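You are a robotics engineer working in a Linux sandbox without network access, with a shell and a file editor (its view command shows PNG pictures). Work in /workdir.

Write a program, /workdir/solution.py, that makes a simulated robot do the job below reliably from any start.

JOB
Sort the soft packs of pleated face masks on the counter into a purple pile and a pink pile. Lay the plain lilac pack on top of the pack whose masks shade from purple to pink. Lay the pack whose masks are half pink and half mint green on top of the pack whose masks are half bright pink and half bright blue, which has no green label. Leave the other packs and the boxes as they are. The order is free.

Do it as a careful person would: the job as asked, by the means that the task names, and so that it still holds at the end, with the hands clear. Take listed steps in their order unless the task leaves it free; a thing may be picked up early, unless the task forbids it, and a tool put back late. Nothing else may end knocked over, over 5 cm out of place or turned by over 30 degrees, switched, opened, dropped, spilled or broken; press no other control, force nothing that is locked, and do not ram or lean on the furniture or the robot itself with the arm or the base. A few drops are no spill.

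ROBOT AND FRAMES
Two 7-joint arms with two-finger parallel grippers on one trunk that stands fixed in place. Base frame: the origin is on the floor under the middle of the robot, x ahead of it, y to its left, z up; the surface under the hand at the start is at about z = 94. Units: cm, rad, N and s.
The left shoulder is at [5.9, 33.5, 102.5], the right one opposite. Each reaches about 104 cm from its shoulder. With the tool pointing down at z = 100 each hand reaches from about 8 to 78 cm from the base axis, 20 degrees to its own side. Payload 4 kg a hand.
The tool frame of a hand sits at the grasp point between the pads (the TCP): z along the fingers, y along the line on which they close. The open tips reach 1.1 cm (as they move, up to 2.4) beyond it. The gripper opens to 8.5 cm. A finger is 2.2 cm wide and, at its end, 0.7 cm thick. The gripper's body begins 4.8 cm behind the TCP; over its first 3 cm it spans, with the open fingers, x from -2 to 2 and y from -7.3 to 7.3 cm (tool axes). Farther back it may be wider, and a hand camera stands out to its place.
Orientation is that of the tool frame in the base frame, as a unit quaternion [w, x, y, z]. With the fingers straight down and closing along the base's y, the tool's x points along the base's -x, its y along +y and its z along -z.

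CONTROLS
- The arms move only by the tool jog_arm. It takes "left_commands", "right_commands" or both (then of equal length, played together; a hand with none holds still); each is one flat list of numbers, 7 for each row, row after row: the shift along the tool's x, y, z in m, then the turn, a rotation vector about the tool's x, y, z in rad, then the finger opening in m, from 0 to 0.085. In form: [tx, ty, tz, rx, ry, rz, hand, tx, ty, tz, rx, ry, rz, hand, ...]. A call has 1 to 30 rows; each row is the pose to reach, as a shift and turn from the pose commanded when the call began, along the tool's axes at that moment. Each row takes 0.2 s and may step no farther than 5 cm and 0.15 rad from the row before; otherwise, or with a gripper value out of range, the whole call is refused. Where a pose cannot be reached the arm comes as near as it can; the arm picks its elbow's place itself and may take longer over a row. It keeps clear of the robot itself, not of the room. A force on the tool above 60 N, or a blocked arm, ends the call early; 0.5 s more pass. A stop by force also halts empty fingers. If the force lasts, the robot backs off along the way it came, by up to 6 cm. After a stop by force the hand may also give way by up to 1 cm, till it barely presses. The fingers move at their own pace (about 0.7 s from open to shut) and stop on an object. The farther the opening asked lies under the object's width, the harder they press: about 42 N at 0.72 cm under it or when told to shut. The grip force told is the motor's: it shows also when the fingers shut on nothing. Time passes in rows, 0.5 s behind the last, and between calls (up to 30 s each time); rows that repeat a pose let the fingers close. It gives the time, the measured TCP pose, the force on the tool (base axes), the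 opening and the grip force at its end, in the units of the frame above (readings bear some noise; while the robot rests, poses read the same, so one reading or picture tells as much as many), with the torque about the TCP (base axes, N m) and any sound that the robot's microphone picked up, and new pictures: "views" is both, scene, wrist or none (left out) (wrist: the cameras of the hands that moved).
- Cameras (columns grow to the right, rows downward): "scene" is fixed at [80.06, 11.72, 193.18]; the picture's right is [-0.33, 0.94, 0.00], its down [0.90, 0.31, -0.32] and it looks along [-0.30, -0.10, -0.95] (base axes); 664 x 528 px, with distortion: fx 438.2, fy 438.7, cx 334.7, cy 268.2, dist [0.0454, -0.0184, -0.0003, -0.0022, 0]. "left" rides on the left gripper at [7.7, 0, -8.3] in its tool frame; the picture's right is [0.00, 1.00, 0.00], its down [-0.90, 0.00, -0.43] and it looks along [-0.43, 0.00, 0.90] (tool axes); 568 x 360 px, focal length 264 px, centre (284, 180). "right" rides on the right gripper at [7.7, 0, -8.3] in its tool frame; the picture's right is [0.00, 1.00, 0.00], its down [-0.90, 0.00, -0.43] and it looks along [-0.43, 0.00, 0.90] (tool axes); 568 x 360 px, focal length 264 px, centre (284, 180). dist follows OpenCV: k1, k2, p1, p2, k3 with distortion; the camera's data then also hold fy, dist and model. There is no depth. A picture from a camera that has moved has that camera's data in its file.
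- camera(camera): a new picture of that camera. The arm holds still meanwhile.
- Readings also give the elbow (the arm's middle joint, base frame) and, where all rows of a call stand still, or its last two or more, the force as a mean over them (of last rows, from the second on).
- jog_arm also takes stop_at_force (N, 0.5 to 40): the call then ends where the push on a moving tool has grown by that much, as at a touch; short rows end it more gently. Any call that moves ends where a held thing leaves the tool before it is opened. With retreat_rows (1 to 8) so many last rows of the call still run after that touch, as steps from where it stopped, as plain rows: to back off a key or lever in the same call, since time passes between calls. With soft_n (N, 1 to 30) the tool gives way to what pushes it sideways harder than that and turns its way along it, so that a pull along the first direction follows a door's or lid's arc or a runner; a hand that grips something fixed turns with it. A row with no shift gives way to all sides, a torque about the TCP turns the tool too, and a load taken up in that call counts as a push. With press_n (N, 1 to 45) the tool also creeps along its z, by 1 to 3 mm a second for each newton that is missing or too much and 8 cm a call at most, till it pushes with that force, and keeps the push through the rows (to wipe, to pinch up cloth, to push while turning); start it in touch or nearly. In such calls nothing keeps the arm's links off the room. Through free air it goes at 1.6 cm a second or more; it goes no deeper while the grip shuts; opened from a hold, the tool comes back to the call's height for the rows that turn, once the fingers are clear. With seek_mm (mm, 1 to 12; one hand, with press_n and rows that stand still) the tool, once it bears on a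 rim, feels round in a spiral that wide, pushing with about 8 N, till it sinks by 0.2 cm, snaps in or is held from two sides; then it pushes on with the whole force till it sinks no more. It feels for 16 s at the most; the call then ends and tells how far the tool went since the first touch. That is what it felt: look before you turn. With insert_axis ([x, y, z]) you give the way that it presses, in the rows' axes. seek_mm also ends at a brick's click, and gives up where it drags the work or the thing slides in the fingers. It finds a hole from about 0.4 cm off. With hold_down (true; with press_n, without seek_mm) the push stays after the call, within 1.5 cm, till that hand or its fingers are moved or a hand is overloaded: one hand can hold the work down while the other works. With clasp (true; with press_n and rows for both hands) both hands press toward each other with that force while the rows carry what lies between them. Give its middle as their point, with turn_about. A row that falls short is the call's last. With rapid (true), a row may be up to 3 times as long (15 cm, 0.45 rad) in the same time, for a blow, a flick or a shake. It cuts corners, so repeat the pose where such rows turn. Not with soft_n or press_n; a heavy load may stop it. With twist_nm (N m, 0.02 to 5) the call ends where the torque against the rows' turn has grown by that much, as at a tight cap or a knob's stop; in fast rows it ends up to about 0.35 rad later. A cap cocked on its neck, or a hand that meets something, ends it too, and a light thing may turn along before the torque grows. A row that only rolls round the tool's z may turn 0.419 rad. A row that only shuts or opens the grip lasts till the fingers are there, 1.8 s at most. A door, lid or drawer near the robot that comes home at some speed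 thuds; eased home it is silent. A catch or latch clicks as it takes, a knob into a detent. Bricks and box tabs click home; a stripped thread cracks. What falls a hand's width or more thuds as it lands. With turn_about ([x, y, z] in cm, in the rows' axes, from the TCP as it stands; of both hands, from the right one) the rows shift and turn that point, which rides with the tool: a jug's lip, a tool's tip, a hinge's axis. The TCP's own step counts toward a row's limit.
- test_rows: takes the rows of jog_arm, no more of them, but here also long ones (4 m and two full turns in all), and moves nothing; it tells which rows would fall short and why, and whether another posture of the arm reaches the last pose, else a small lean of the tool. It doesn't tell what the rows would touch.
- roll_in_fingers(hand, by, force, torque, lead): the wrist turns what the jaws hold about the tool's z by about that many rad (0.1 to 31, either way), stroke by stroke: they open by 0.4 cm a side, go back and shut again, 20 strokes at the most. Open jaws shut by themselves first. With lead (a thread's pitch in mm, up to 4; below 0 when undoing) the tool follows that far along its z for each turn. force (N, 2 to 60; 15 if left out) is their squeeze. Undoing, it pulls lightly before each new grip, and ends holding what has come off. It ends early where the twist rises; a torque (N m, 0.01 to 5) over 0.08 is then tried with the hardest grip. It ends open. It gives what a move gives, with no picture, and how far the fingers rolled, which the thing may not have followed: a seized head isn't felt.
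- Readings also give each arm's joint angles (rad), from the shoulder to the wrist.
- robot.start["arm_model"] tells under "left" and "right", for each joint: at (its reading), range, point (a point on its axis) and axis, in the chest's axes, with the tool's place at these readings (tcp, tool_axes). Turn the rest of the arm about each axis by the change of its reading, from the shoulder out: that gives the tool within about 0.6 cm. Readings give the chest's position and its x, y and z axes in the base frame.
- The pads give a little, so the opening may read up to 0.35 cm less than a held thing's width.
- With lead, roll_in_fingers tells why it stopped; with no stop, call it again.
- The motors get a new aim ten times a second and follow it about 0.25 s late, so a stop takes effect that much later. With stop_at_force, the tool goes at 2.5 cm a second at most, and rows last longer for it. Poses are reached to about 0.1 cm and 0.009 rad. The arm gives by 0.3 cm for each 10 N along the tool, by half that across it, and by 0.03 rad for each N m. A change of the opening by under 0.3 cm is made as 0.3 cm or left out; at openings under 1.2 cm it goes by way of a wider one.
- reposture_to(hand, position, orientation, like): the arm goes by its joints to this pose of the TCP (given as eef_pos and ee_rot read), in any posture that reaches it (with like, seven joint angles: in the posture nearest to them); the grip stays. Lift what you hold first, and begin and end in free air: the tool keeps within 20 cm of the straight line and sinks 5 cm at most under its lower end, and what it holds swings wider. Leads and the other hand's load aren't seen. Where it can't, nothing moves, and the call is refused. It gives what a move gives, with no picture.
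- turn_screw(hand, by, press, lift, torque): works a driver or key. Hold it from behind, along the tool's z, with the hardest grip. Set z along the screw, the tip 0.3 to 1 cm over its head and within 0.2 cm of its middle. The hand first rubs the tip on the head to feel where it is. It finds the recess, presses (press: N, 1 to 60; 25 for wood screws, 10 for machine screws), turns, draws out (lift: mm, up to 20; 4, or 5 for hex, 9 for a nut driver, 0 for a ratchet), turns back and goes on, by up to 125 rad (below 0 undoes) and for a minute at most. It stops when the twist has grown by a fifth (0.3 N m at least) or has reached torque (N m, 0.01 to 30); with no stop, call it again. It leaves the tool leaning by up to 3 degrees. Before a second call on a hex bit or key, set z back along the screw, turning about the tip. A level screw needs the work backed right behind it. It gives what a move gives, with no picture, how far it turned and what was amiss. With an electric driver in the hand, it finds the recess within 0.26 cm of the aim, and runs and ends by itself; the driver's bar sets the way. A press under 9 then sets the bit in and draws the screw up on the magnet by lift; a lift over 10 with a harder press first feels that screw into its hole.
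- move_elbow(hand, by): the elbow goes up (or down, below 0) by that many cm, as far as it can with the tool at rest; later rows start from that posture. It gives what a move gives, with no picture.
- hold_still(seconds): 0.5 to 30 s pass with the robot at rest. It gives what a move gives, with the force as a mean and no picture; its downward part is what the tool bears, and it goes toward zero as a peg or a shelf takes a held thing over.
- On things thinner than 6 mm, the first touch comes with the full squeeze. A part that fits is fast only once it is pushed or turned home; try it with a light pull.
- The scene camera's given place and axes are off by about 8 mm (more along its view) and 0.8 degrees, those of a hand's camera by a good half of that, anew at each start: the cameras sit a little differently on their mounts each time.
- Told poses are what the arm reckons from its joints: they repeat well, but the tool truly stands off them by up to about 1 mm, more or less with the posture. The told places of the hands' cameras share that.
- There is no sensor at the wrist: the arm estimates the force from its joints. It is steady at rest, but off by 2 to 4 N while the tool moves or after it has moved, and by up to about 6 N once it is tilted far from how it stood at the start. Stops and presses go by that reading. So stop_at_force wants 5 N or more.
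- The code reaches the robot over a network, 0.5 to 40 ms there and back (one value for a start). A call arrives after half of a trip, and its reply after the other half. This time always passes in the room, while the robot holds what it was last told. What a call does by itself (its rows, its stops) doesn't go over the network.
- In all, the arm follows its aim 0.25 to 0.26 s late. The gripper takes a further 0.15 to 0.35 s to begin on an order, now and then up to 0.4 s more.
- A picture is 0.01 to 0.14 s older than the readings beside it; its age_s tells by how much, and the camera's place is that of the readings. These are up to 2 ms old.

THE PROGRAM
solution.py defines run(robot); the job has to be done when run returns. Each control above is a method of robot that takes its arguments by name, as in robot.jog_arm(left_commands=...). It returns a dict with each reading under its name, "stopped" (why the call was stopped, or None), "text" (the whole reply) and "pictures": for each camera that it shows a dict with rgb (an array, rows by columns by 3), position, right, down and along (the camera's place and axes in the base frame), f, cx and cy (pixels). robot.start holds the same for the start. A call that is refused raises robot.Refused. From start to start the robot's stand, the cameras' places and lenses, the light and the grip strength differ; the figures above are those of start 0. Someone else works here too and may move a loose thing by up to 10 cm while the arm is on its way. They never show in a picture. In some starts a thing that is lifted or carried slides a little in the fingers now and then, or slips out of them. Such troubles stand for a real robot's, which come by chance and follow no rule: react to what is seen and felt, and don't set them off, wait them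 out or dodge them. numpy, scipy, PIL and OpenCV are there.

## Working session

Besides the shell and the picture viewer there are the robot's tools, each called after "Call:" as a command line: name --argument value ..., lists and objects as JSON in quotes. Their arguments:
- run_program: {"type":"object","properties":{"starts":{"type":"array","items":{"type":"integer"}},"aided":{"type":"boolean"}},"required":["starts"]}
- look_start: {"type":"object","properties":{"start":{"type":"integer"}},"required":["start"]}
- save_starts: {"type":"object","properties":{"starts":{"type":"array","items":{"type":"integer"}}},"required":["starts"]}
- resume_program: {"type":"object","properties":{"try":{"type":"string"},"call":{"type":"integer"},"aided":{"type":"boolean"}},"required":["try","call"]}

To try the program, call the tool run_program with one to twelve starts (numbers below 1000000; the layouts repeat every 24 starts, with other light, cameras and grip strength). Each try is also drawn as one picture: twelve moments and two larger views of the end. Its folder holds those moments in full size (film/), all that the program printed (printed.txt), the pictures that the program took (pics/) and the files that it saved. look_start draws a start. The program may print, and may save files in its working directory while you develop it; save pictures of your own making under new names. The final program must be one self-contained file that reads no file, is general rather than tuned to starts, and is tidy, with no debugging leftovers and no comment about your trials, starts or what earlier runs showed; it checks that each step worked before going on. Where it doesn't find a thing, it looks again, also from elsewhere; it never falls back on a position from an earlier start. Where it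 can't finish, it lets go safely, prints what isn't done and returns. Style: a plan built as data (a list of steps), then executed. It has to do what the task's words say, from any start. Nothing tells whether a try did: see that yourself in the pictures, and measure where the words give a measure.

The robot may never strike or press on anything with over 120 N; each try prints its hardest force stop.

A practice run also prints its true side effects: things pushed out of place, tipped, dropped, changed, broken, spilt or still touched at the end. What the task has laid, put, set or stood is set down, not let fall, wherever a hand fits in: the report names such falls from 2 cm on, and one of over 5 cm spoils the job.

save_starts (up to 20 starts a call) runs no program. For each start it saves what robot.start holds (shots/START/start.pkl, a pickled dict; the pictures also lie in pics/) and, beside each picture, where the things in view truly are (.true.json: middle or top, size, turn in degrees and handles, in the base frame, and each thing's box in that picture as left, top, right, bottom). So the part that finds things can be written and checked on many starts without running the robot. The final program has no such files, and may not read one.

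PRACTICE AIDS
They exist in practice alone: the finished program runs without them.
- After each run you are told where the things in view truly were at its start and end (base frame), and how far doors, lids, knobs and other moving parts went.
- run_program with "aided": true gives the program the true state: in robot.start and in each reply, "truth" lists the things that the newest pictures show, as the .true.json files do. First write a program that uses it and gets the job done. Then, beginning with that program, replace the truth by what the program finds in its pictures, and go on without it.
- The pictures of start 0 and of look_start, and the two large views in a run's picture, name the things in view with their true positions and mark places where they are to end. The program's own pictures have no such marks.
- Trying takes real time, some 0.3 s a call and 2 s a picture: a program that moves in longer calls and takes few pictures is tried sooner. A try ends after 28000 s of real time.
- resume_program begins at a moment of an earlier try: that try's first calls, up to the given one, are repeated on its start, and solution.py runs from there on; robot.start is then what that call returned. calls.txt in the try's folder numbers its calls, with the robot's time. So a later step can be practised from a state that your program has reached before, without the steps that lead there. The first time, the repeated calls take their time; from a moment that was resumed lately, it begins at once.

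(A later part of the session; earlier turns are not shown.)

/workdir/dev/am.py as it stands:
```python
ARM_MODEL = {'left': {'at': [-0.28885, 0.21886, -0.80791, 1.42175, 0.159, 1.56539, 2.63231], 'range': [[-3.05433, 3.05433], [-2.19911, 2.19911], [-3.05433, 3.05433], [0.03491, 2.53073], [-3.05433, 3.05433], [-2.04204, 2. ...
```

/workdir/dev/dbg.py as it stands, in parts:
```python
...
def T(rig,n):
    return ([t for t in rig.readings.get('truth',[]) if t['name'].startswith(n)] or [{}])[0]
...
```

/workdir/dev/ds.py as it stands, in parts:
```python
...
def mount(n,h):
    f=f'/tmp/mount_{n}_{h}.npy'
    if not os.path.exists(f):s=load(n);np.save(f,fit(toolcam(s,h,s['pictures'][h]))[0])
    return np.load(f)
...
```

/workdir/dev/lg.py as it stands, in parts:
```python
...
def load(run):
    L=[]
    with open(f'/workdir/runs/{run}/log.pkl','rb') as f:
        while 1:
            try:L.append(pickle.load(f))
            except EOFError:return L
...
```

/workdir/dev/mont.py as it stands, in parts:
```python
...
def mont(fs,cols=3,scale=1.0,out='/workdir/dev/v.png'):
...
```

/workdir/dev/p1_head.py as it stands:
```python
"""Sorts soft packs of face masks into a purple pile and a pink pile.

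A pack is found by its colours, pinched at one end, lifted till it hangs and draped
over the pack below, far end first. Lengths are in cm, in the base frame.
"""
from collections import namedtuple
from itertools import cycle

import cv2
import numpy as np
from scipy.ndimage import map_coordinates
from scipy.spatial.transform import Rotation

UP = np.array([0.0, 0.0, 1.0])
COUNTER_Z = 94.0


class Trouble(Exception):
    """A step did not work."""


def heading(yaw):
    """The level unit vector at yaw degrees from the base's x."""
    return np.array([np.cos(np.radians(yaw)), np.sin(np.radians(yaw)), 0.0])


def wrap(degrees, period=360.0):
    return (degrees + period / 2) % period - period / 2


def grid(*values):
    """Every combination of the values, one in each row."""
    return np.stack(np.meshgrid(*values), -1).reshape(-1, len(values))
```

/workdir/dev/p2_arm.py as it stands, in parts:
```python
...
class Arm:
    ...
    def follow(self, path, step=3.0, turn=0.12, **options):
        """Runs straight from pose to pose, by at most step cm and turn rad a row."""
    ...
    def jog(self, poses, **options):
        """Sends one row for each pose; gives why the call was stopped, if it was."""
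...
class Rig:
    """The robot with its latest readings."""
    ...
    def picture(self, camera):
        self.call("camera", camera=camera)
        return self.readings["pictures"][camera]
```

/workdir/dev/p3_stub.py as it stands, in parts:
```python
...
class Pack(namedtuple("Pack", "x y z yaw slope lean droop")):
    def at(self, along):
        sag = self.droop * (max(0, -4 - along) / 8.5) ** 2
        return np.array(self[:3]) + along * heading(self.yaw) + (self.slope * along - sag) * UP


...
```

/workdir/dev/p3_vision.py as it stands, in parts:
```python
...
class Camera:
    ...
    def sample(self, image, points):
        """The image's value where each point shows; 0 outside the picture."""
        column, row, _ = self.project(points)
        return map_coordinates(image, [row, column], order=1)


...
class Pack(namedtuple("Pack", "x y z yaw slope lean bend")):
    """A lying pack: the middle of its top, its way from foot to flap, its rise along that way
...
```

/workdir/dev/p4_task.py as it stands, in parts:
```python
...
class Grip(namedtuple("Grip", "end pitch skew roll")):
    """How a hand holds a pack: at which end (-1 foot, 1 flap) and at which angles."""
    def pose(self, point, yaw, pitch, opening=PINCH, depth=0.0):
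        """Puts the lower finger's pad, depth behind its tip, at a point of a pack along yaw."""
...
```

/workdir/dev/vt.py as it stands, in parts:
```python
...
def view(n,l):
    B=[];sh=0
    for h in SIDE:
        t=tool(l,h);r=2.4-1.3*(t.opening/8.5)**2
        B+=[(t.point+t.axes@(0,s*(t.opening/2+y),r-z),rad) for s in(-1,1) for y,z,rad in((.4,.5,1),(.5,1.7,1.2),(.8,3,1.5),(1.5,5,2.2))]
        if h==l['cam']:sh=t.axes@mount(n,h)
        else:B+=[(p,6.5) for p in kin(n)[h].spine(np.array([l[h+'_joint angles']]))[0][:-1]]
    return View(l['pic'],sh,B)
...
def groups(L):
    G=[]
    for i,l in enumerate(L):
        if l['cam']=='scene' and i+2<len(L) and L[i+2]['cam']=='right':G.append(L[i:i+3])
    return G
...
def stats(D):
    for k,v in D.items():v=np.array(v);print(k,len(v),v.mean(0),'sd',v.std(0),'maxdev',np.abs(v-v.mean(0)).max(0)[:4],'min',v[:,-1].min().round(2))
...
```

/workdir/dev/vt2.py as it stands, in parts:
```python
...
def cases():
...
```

View /workdir/dev/v.png

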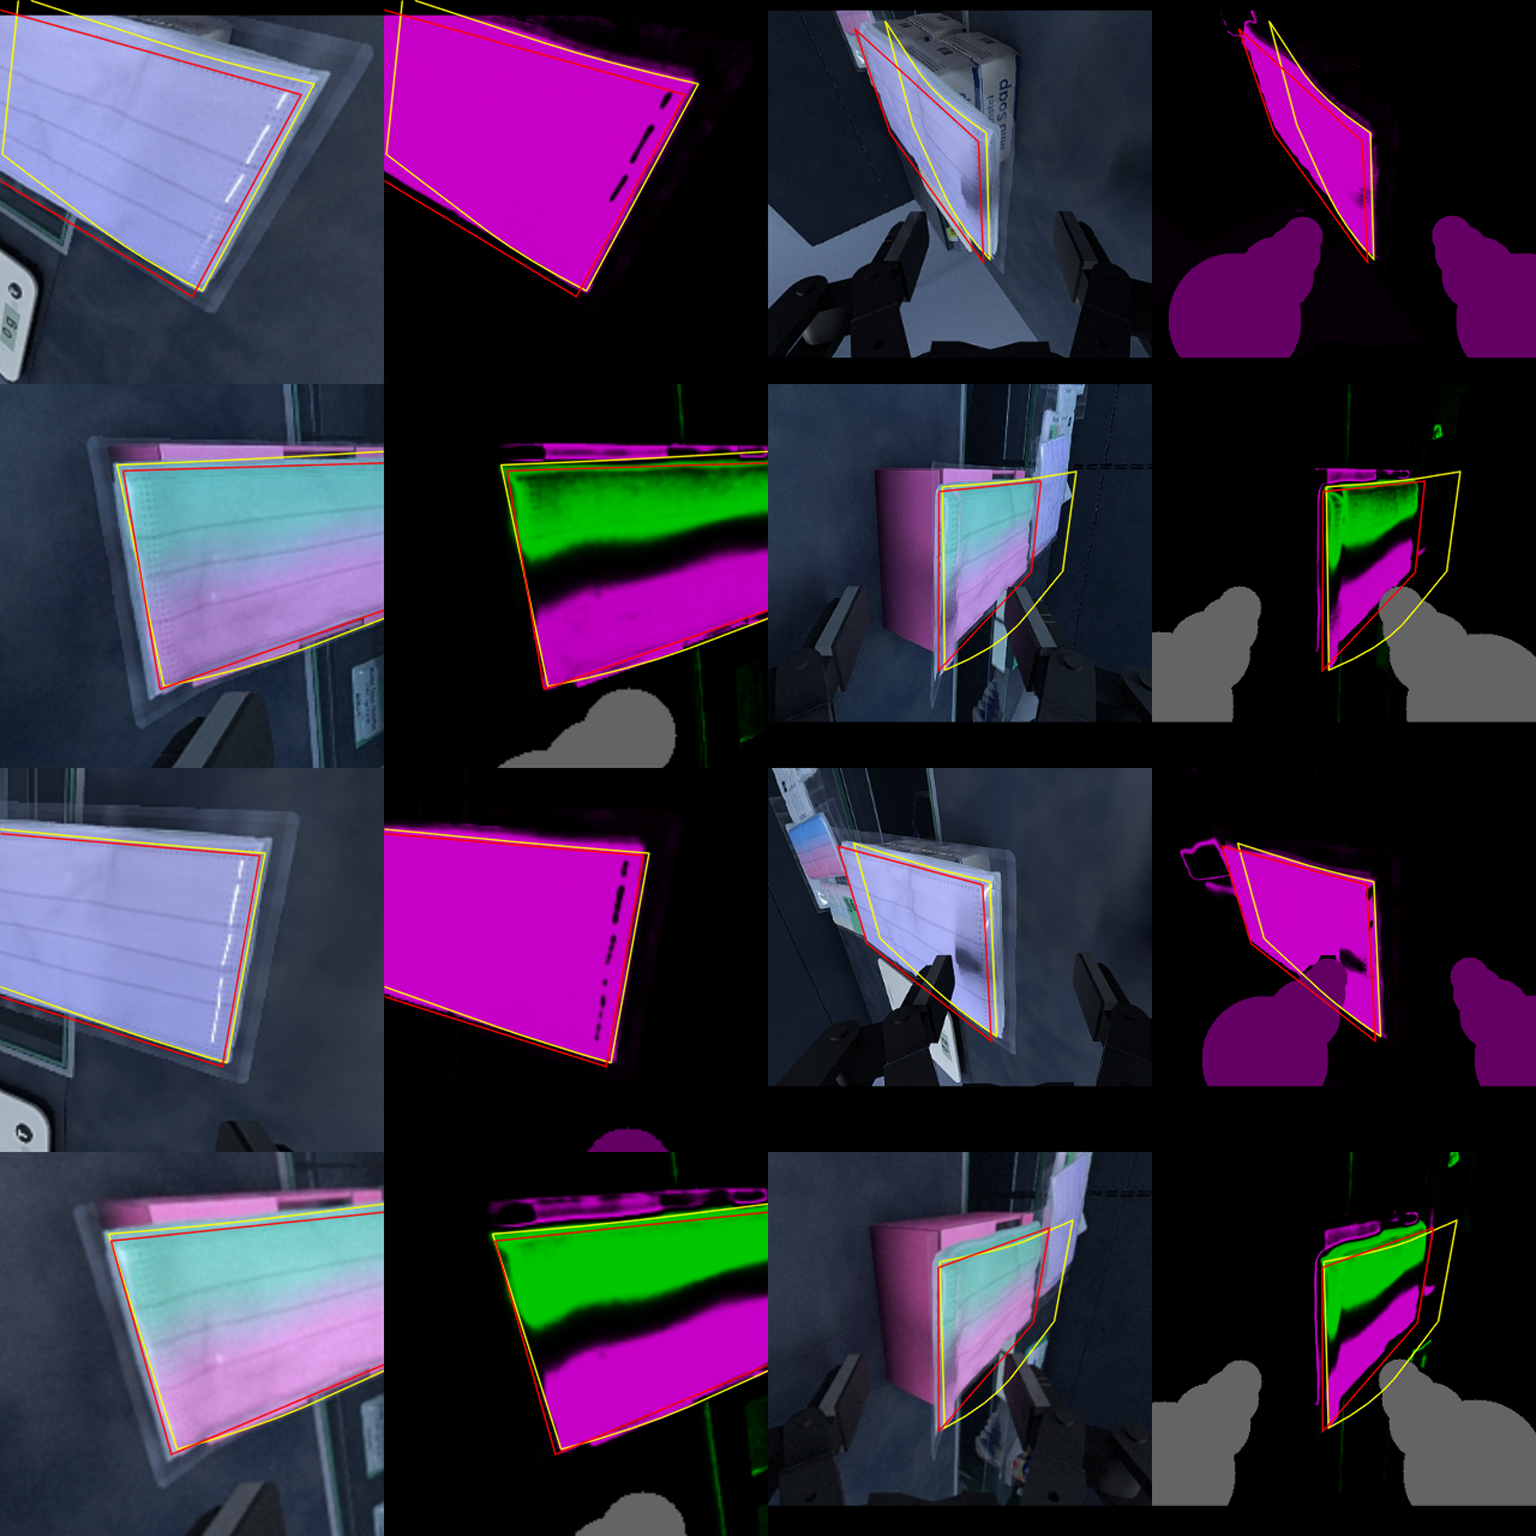

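```bash
cd /workdir/dev && cat > vt3.py <<'E'
from vt2 import *
from scipy.ndimage import gaussian_filter1d
D={};ims={}
for n,k,lh,ln in cases():
    x,y,z,*_=NOM[k];t=Pack(x+OFF[n%4][0],y+OFF[n%4][1],z-.55+(.6 if k=='pg' else 0),0,0,0,0);o=[]
    a=np.arange(-14,-9,.02)
    for j,l in enumerate((lh,ln)):
        v=view(n,l);P=t.at(a[:,None],np.linspace(-3,3,30));rgb=np.array([v.sample(l['pic']['rgb'][...,c].astype(float),P).mean(1) for c in range(3)]).T;g=rgb[:,1]
        d=gaussian_filter1d(g,4,order=1);i=d.argmax();o.append(a[i]);d2=d*(a<a[i]-.7)*(a>a[i]-1.9);o.append(a[d2.argmax()])
        ims.setdefault((k,j),[]).append(np.repeat(rgb[None,:,::-1],10,0).astype('uint8'))
    D.setdefault(k,[]).append(o+list(mount(n,lh['cam'])))
stats(D);mont([np.vstack(v) for v in ims.values()],4,1.5)
for k in D:print(np.corrcoef(np.array(D[k]).T)[:4])
E
python3 vt3.py
```

```text
lilac 26 [-11.56 -12.46 -11.9  -12.7    0.    -0.1   -0.05] sd [0.15 0.15 0.1  0.09 0.25 0.28 0.59] maxdev [0.34 0.34 0.24 0.2 ] min -0.97
pg 26 [-11.62 -12.34 -11.65 -13.04  -0.01   0.04  -0.02] sd [0.1  0.1  0.12 0.35 0.42 0.24 0.55] maxdev [0.2  0.2  0.25 0.74] min -1.08
[[ 1.    1.    0.76  0.76 -0.17  0.11  0.01]
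 [ 1.    1.    0.76  0.78 -0.16  0.09 -0.02]
 [ 0.76  0.76  1.    0.98 -0.13 -0.26 -0.06]
 [ 0.76  0.78  0.98  1.   -0.06 -0.23 -0.12]]
[[ 1.    1.    0.63  0.46 -0.15  0.09  0.12]
 [ 1.    1.    0.63  0.46 -0.15  0.09  0.12]
 [ 0.63  0.63  1.    0.33  0.19  0.36  0.14]
 [ 0.46  0.46  0.33  1.   -0.04  0.32 -0.16]]
```

View /workdir/dev/v.png

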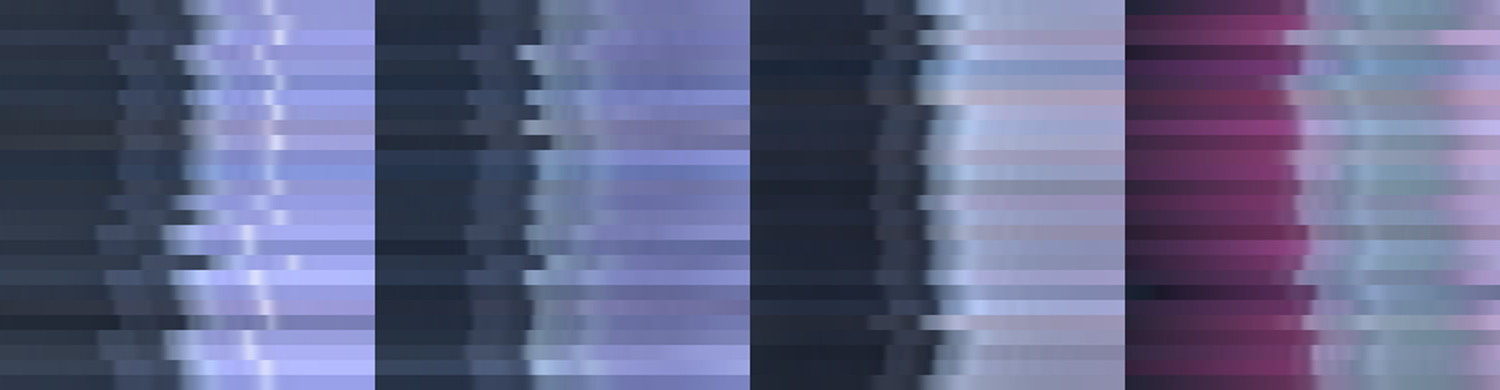

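```bash
cd /workdir/dev && cat x2.py | head -50; python3 - <<'E'
from vt import *
ims=[]
for r in('025_start36','025_start21','026_start25'):
    G=groups(lload(r));C=[g for g in G if g[0]['step']=='carry'];Dd=[g for g in G if g[0]['step']=='drape']
    S=[C[0][1],C[1][1],C[2][2],C[3][2]]+([C[1][2],Dd[0][1],Dd[0][2],C[3][1]] if r[-2:]!='25' else [])
    ims+=[np.ascontiguousarray(l['pic']['rgb'][...,::-1]) for l in S]
mont(ims,4,.75)
print({(p['f'],p['rgb'].shape,'dist' in p) for n in range(40) for h,p in load(n)['pictures'].items() if h!='scene'})
E
```

```text
def top_pose(point, yaw, pitch, opening):
    cos, sin = np.cos(np.radians(pitch)), np.sin(np.radians(pitch))
    z = cos * heading(yaw) - sin * UP; x = sin * heading(yaw) + cos * UP
    reach = 2.4 - 1.3 * (opening / 8.5) ** 2
    return Pose(point + 1.1 * cos * UP - reach * z, np.column_stack([x, np.cross(z, x), z]), opening)


def run(robot):
    rig = Rig(robot); STEP[0] = 'x'
    for a in rig.arms: go_to_lookout(a)
    for arm, n, m, yaw in ((rig.arms[0], LILAC, PURPLE_PINK, -67), (rig.arms[0], PINK_MINT, PINK_BLUE, 11)):
        rig.picture('scene')
        top, bot = find_pack(n, rig), facing(find_pack(m, rig), yaw); P, Q = top.at(-2.5), bot.at(-2.5); pt = 55; W = 7
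        def c(tag):
            t = T(rig, n.name); print(tag, arm.pose.point, arm.reading('opening'), arm.reading('wrist_force'), t.get('centre'), t.get('top_z'))
        path = [top_pose(P + 15 * UP, 0, pt, W), top_pose(P, 0, pt, W), top_pose(P + 15 * UP, 0, pt, 0), top_pose(Q + 15 * UP, yaw, pt - 15, 0), top_pose(Q + UP, yaw, pt, 0)]
        ch = arm.choose([path], [0]); print(ch)
        arm.reposture(path[0], ch.angles); rig.picture(arm.name)
        arm.follow([top_pose(P + 1.2 * UP, 0, pt, W)])
        arm.jog([top_pose(P + (1.2 - .2 * i) * UP, 0, pt, W) for i in range(1, 14)], stop_at_force=5); c('touch')
        z = arm.pose.point[2] - top_pose(P, 0, pt, W).point[2]; print('dz', z)
        arm.jog([top_pose(P + z * UP, 0, pt, o) for o in np.linspace(W, 4, 6)]); c('half'); rig.picture(arm.name)
        arm.jog([top_pose(P + z * UP, 0, pt, o) for o in np.r_[np.linspace(4, 0, 6), 0, 0]]); c('shut'); rig.picture(arm.name)
        arm.follow([path[2]], step=1.5); c('up'); rig.picture(arm.other.name)
        arm.follow([path[3]], step=2.5, turn=.08); c('over')
        arm.follow([path[4]], step=1); c('down'); rig.picture(arm.other.name)
        arm.jog([top_pose(Q + 1.2 * UP, yaw, pt, o) for o in np.r_[np.linspace(1, W, 10), W]]); c('open')
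        arm.follow([top_pose(Q + 12 * UP - 8 * heading(yaw), yaw, pt, W)], step=1.5); c('away'); rig.picture(arm.name)
        print(T(rig, n.name), T(rig, m.name).get('centre'))
    go_to_lookout(arm)
{(263.6, (360, 568, 3), False)}
```

View /workdir/dev/v.png

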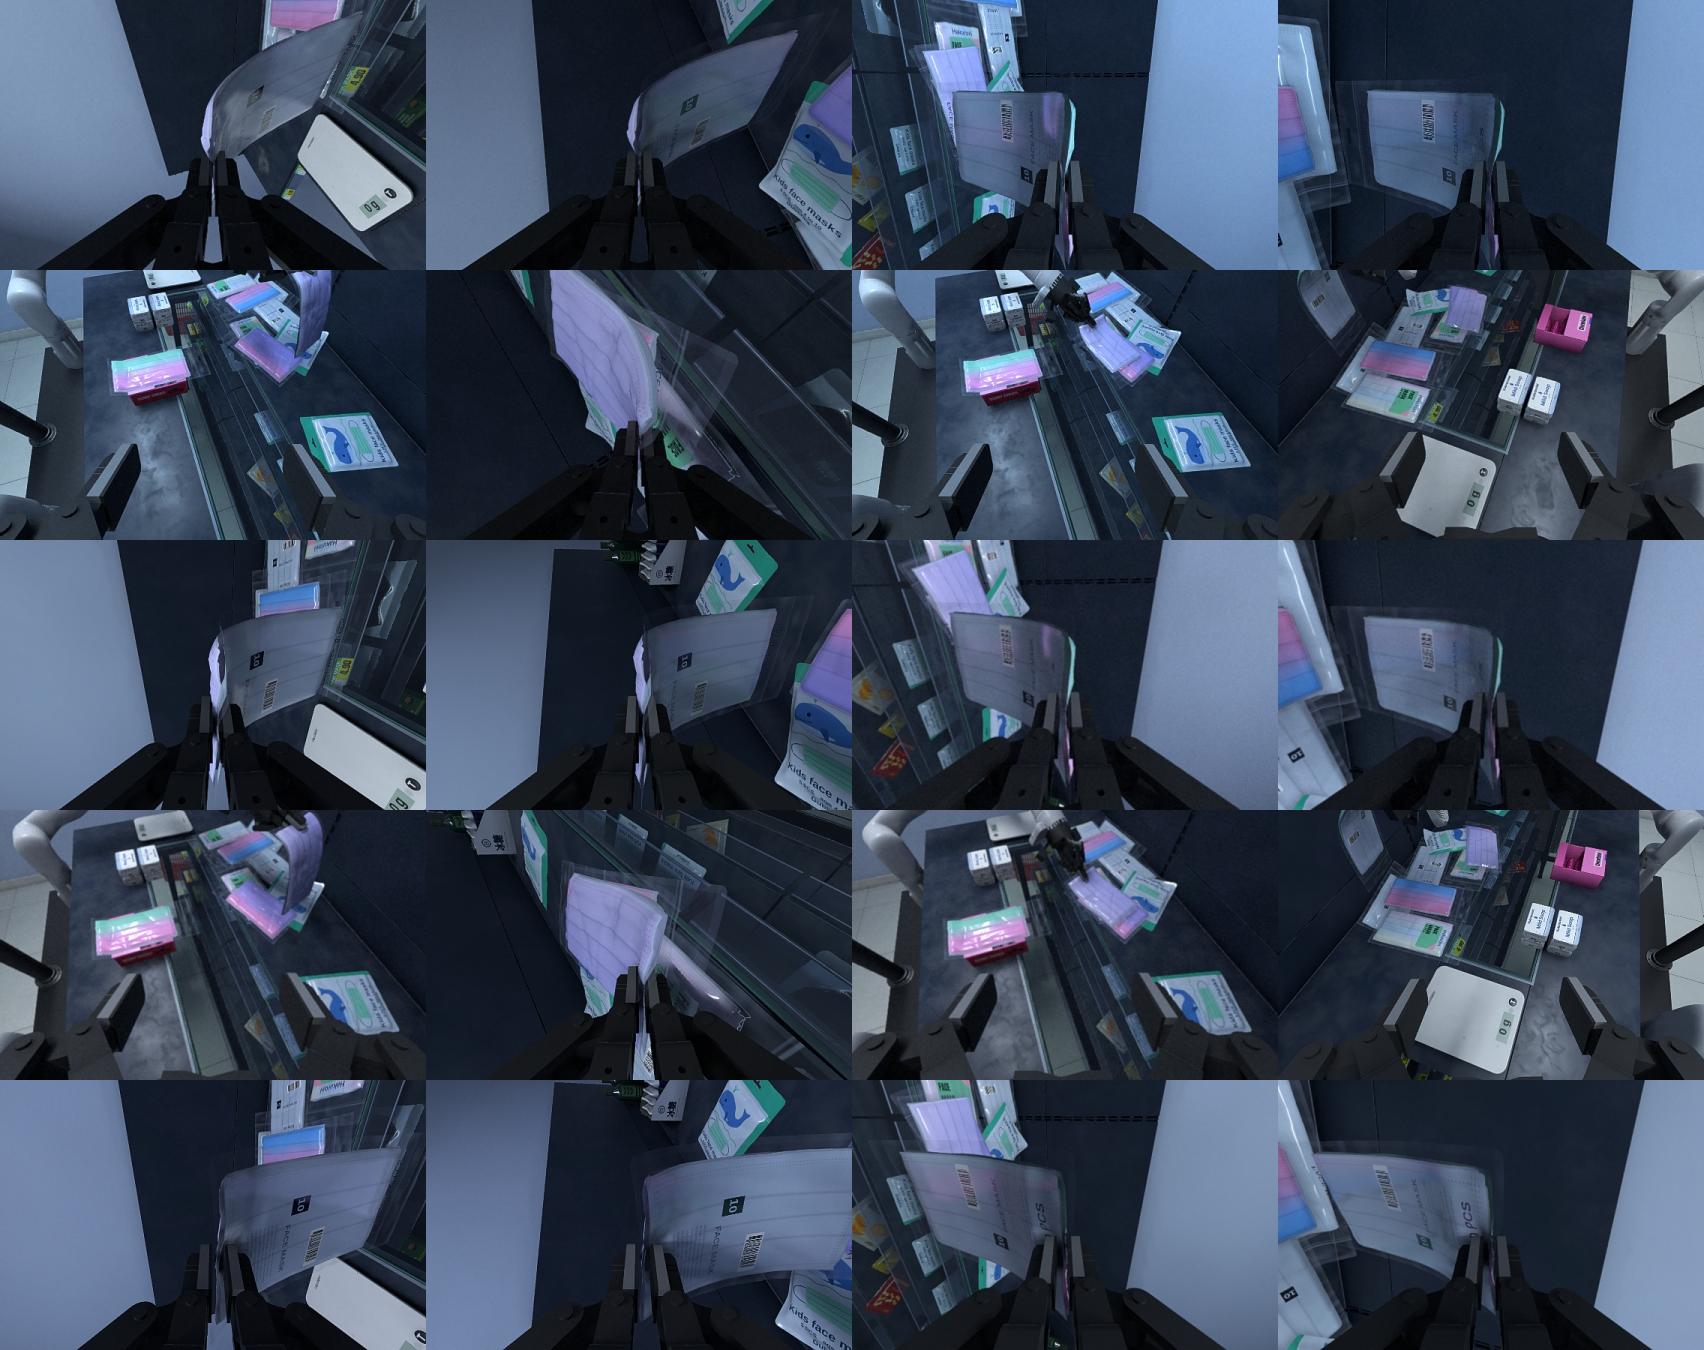

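```bash
cd /workdir && cat dev/am.py | cut -c1-150; head -c 600 dev/x3.py; sed -n 34,38p runs/026_start27/calls.txt | cut -c1-120; cat > dev/x4.py <<'E'

def run(robot):
    robot.start['arm_model']=ARM_MODEL
    rig = Rig(robot); STEP[0] = 'x'; arm=rig.arms[0]; rig.picture('right')
    g=Grip(-1,35,10,180); yaw=-67; spot=np.array([68.3,-1.9,97.0]); u=heading(yaw)
    def P(f,up,pt,op):return g.pose(spot+f*u+up*UP,yaw,pt,op)
    def c(tag):
        t=T(rig,'lilac');k=np.array(t['corners']);d=np.array(t['centre'])-spot;ft=k[np.argsort(k@u)[:2]].mean(0)-spot
        print(tag,'c',np.array([d@u,d@heading(yaw+90),d[2]]),'foot',np.array([ft@u,ft[2]]))
    c('open')
    arm.follow([P(0,3.2,15,4)],step=1,turn=.07);c('flat')
    arm.jog([P(-7,2.2,20,4)]*2,rapid=True);c('flick')
    arm.follow([P(-7,6,20,4)],step=1);c('up')
    arm.follow([P(-7,10,20,4)],step=1);c('up')
E
cat dev/p1_head.py dev/p2_arm.py dev/p3_stub.py dev/p4_task.py dev/dbg.py dev/am.py dev/x4.py > solution.py
```

```text
ARM_MODEL = {'left': {'at': [-0.28885, 0.21886, -0.80791, 1.42175, 0.159, 1.56539, 2.63231], 'range': [[-3.05433, 3.05433], [-2.19911, 2.19911], [-3.0


def top_pose(point, yaw, pitch, opening):
    cos, sin = np.cos(np.radians(pitch)), np.sin(np.radians(pitch))
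    z = cos * heading(yaw) - sin * UP; x = sin * heading(yaw) + cos * UP
    reach = 2.4 - 1.3 * (opening / 8.5) ** 2
    return Pose(point + 1.1 * cos * UP - reach * z, np.column_stack([x, np.cross(z, x), z]), opening)


def run(robot):
    rig = Rig(robot); STEP[0] = 'x'
    for a in rig.arms: go_to_lookout(a)
    arm = rig.arms[0]
    for n in (PINK_MINT, LILAC):
        rig.picture('scene')
        top = find_pack(n, rig); P = top.at(-2.0); pt = 65
        def c():
            t 34 48.2 s camera
35 49.6 s jog_arm
36 51.1 s jog_arm
37 52.0 s jog_arm
38 52.1 s camera
```

Call:
resume_program --try "026_start27" --call 35 --aided true

```text
start 27: the program ran to its end; ended at 55 s after 5 calls; force stops 0; side effects: none; picture: runs/027_start27/film.png
truly, at the start (base frame, cm): lilac mask pack middle [40.0, 17.0, 101.3], turned -90.0 degrees; purple and pink mask pack middle [71.6, -9.8, 96.2], turned 23.0 degrees; pink and green mask pack middle [40.1, -11.0, 100.5], turned -90.0 degrees; pink and blue mask pack middle [78.2, 16.3, 96.0], turned 101.0 degrees; pink sweets box middle [38.5, -11.0, 96.7], turned 0.0 degrees; berry chew bar middle [43.0, -11.0, 95.2], turned 1.0 degrees; berry chew bar middle [40.5, -11.0, 95.2], turned 0.0 degrees; soap box middle [45.5, 17.0, 99.1], turned -90.0 degrees; soap box middle [38.5, 17.0, 95.7], turned -90.0 degrees; soap box middle [45.5, 17.0, 95.7], turned -90.0 degrees; green-label mask pack middle [72.0, -2.1, 95.5], turned 6.0 degrees; kitchen scale tare button middle [45.9, 37.5, 95.9], slid to -0.0 (shut 0.0, open 0.2); kitchen scale middle [54.5, 43.0, 94.9], turned -90.0 degrees; kids mask pack middle [83.2, -11.2, 96.4], turned 128.0 degrees
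truly, at the end (base frame, cm): lilac mask pack middle [70.8, -9.8, 97.2]; purple and pink mask pack middle [71.5, -9.8, 96.2], turned 23.0 degrees; pink and green mask pack middle [40.1, -11.0, 100.5], turned -90.0 degrees; pink and blue mask pack middle [78.2, 16.4, 96.0], turned 101.0 degrees; green-label mask pack middle [72.0, -2.1, 95.5], turned 6.0 degrees; soap box middle [45.5, 17.0, 99.1], turned -90.0 degrees; white mask pack middle [85.8, 1.5, 95.3], turned -167.0 degrees; soap box middle [45.5, 17.0, 95.7], turned -90.0 degrees; kids mask pack middle [83.2, -11.2, 96.5], turned 128.0 degrees; green-label mask pack middle [74.4, 27.8, 95.2], turned 95.0 degrees; white mask pack middle [87.1, 18.7, 95.8], turned -170.0 degrees; soap box middle [38.5, 17.0, 99.1], turned -90.0 degrees; berry chew bar middle [43.0, -11.0, 95.2], turned 1.0 degrees; soap box middle [38.5, 17.0, 95.7], turned -90.0 degrees; berry chew bar middle [40.5, -11.0, 95.2], turned 0.0 degrees; pink sweets box middle [38.5, -11.0, 96.7], turned 0.0 degrees
truly, parts that move: kitchen scale tare button slides from 0 (shut) to 2 (open) mm: -0 at the start, -0 to -0 on the way, -0 at the end
open c [ 9.  -0.5  0.9] foot [-3.2  3. ]
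flat c [ 8.9 -0.5  1.1] foot [-3.2  3.8]
flick c [ 8.2 -0.8  0.2] foot [-4.2 -0.1]
up c [ 8.2 -0.8  0.2] foot [-4.2 -0.2]
up c [ 8.2 -0.8  0.2] foot [-4.2 -0.2]
```

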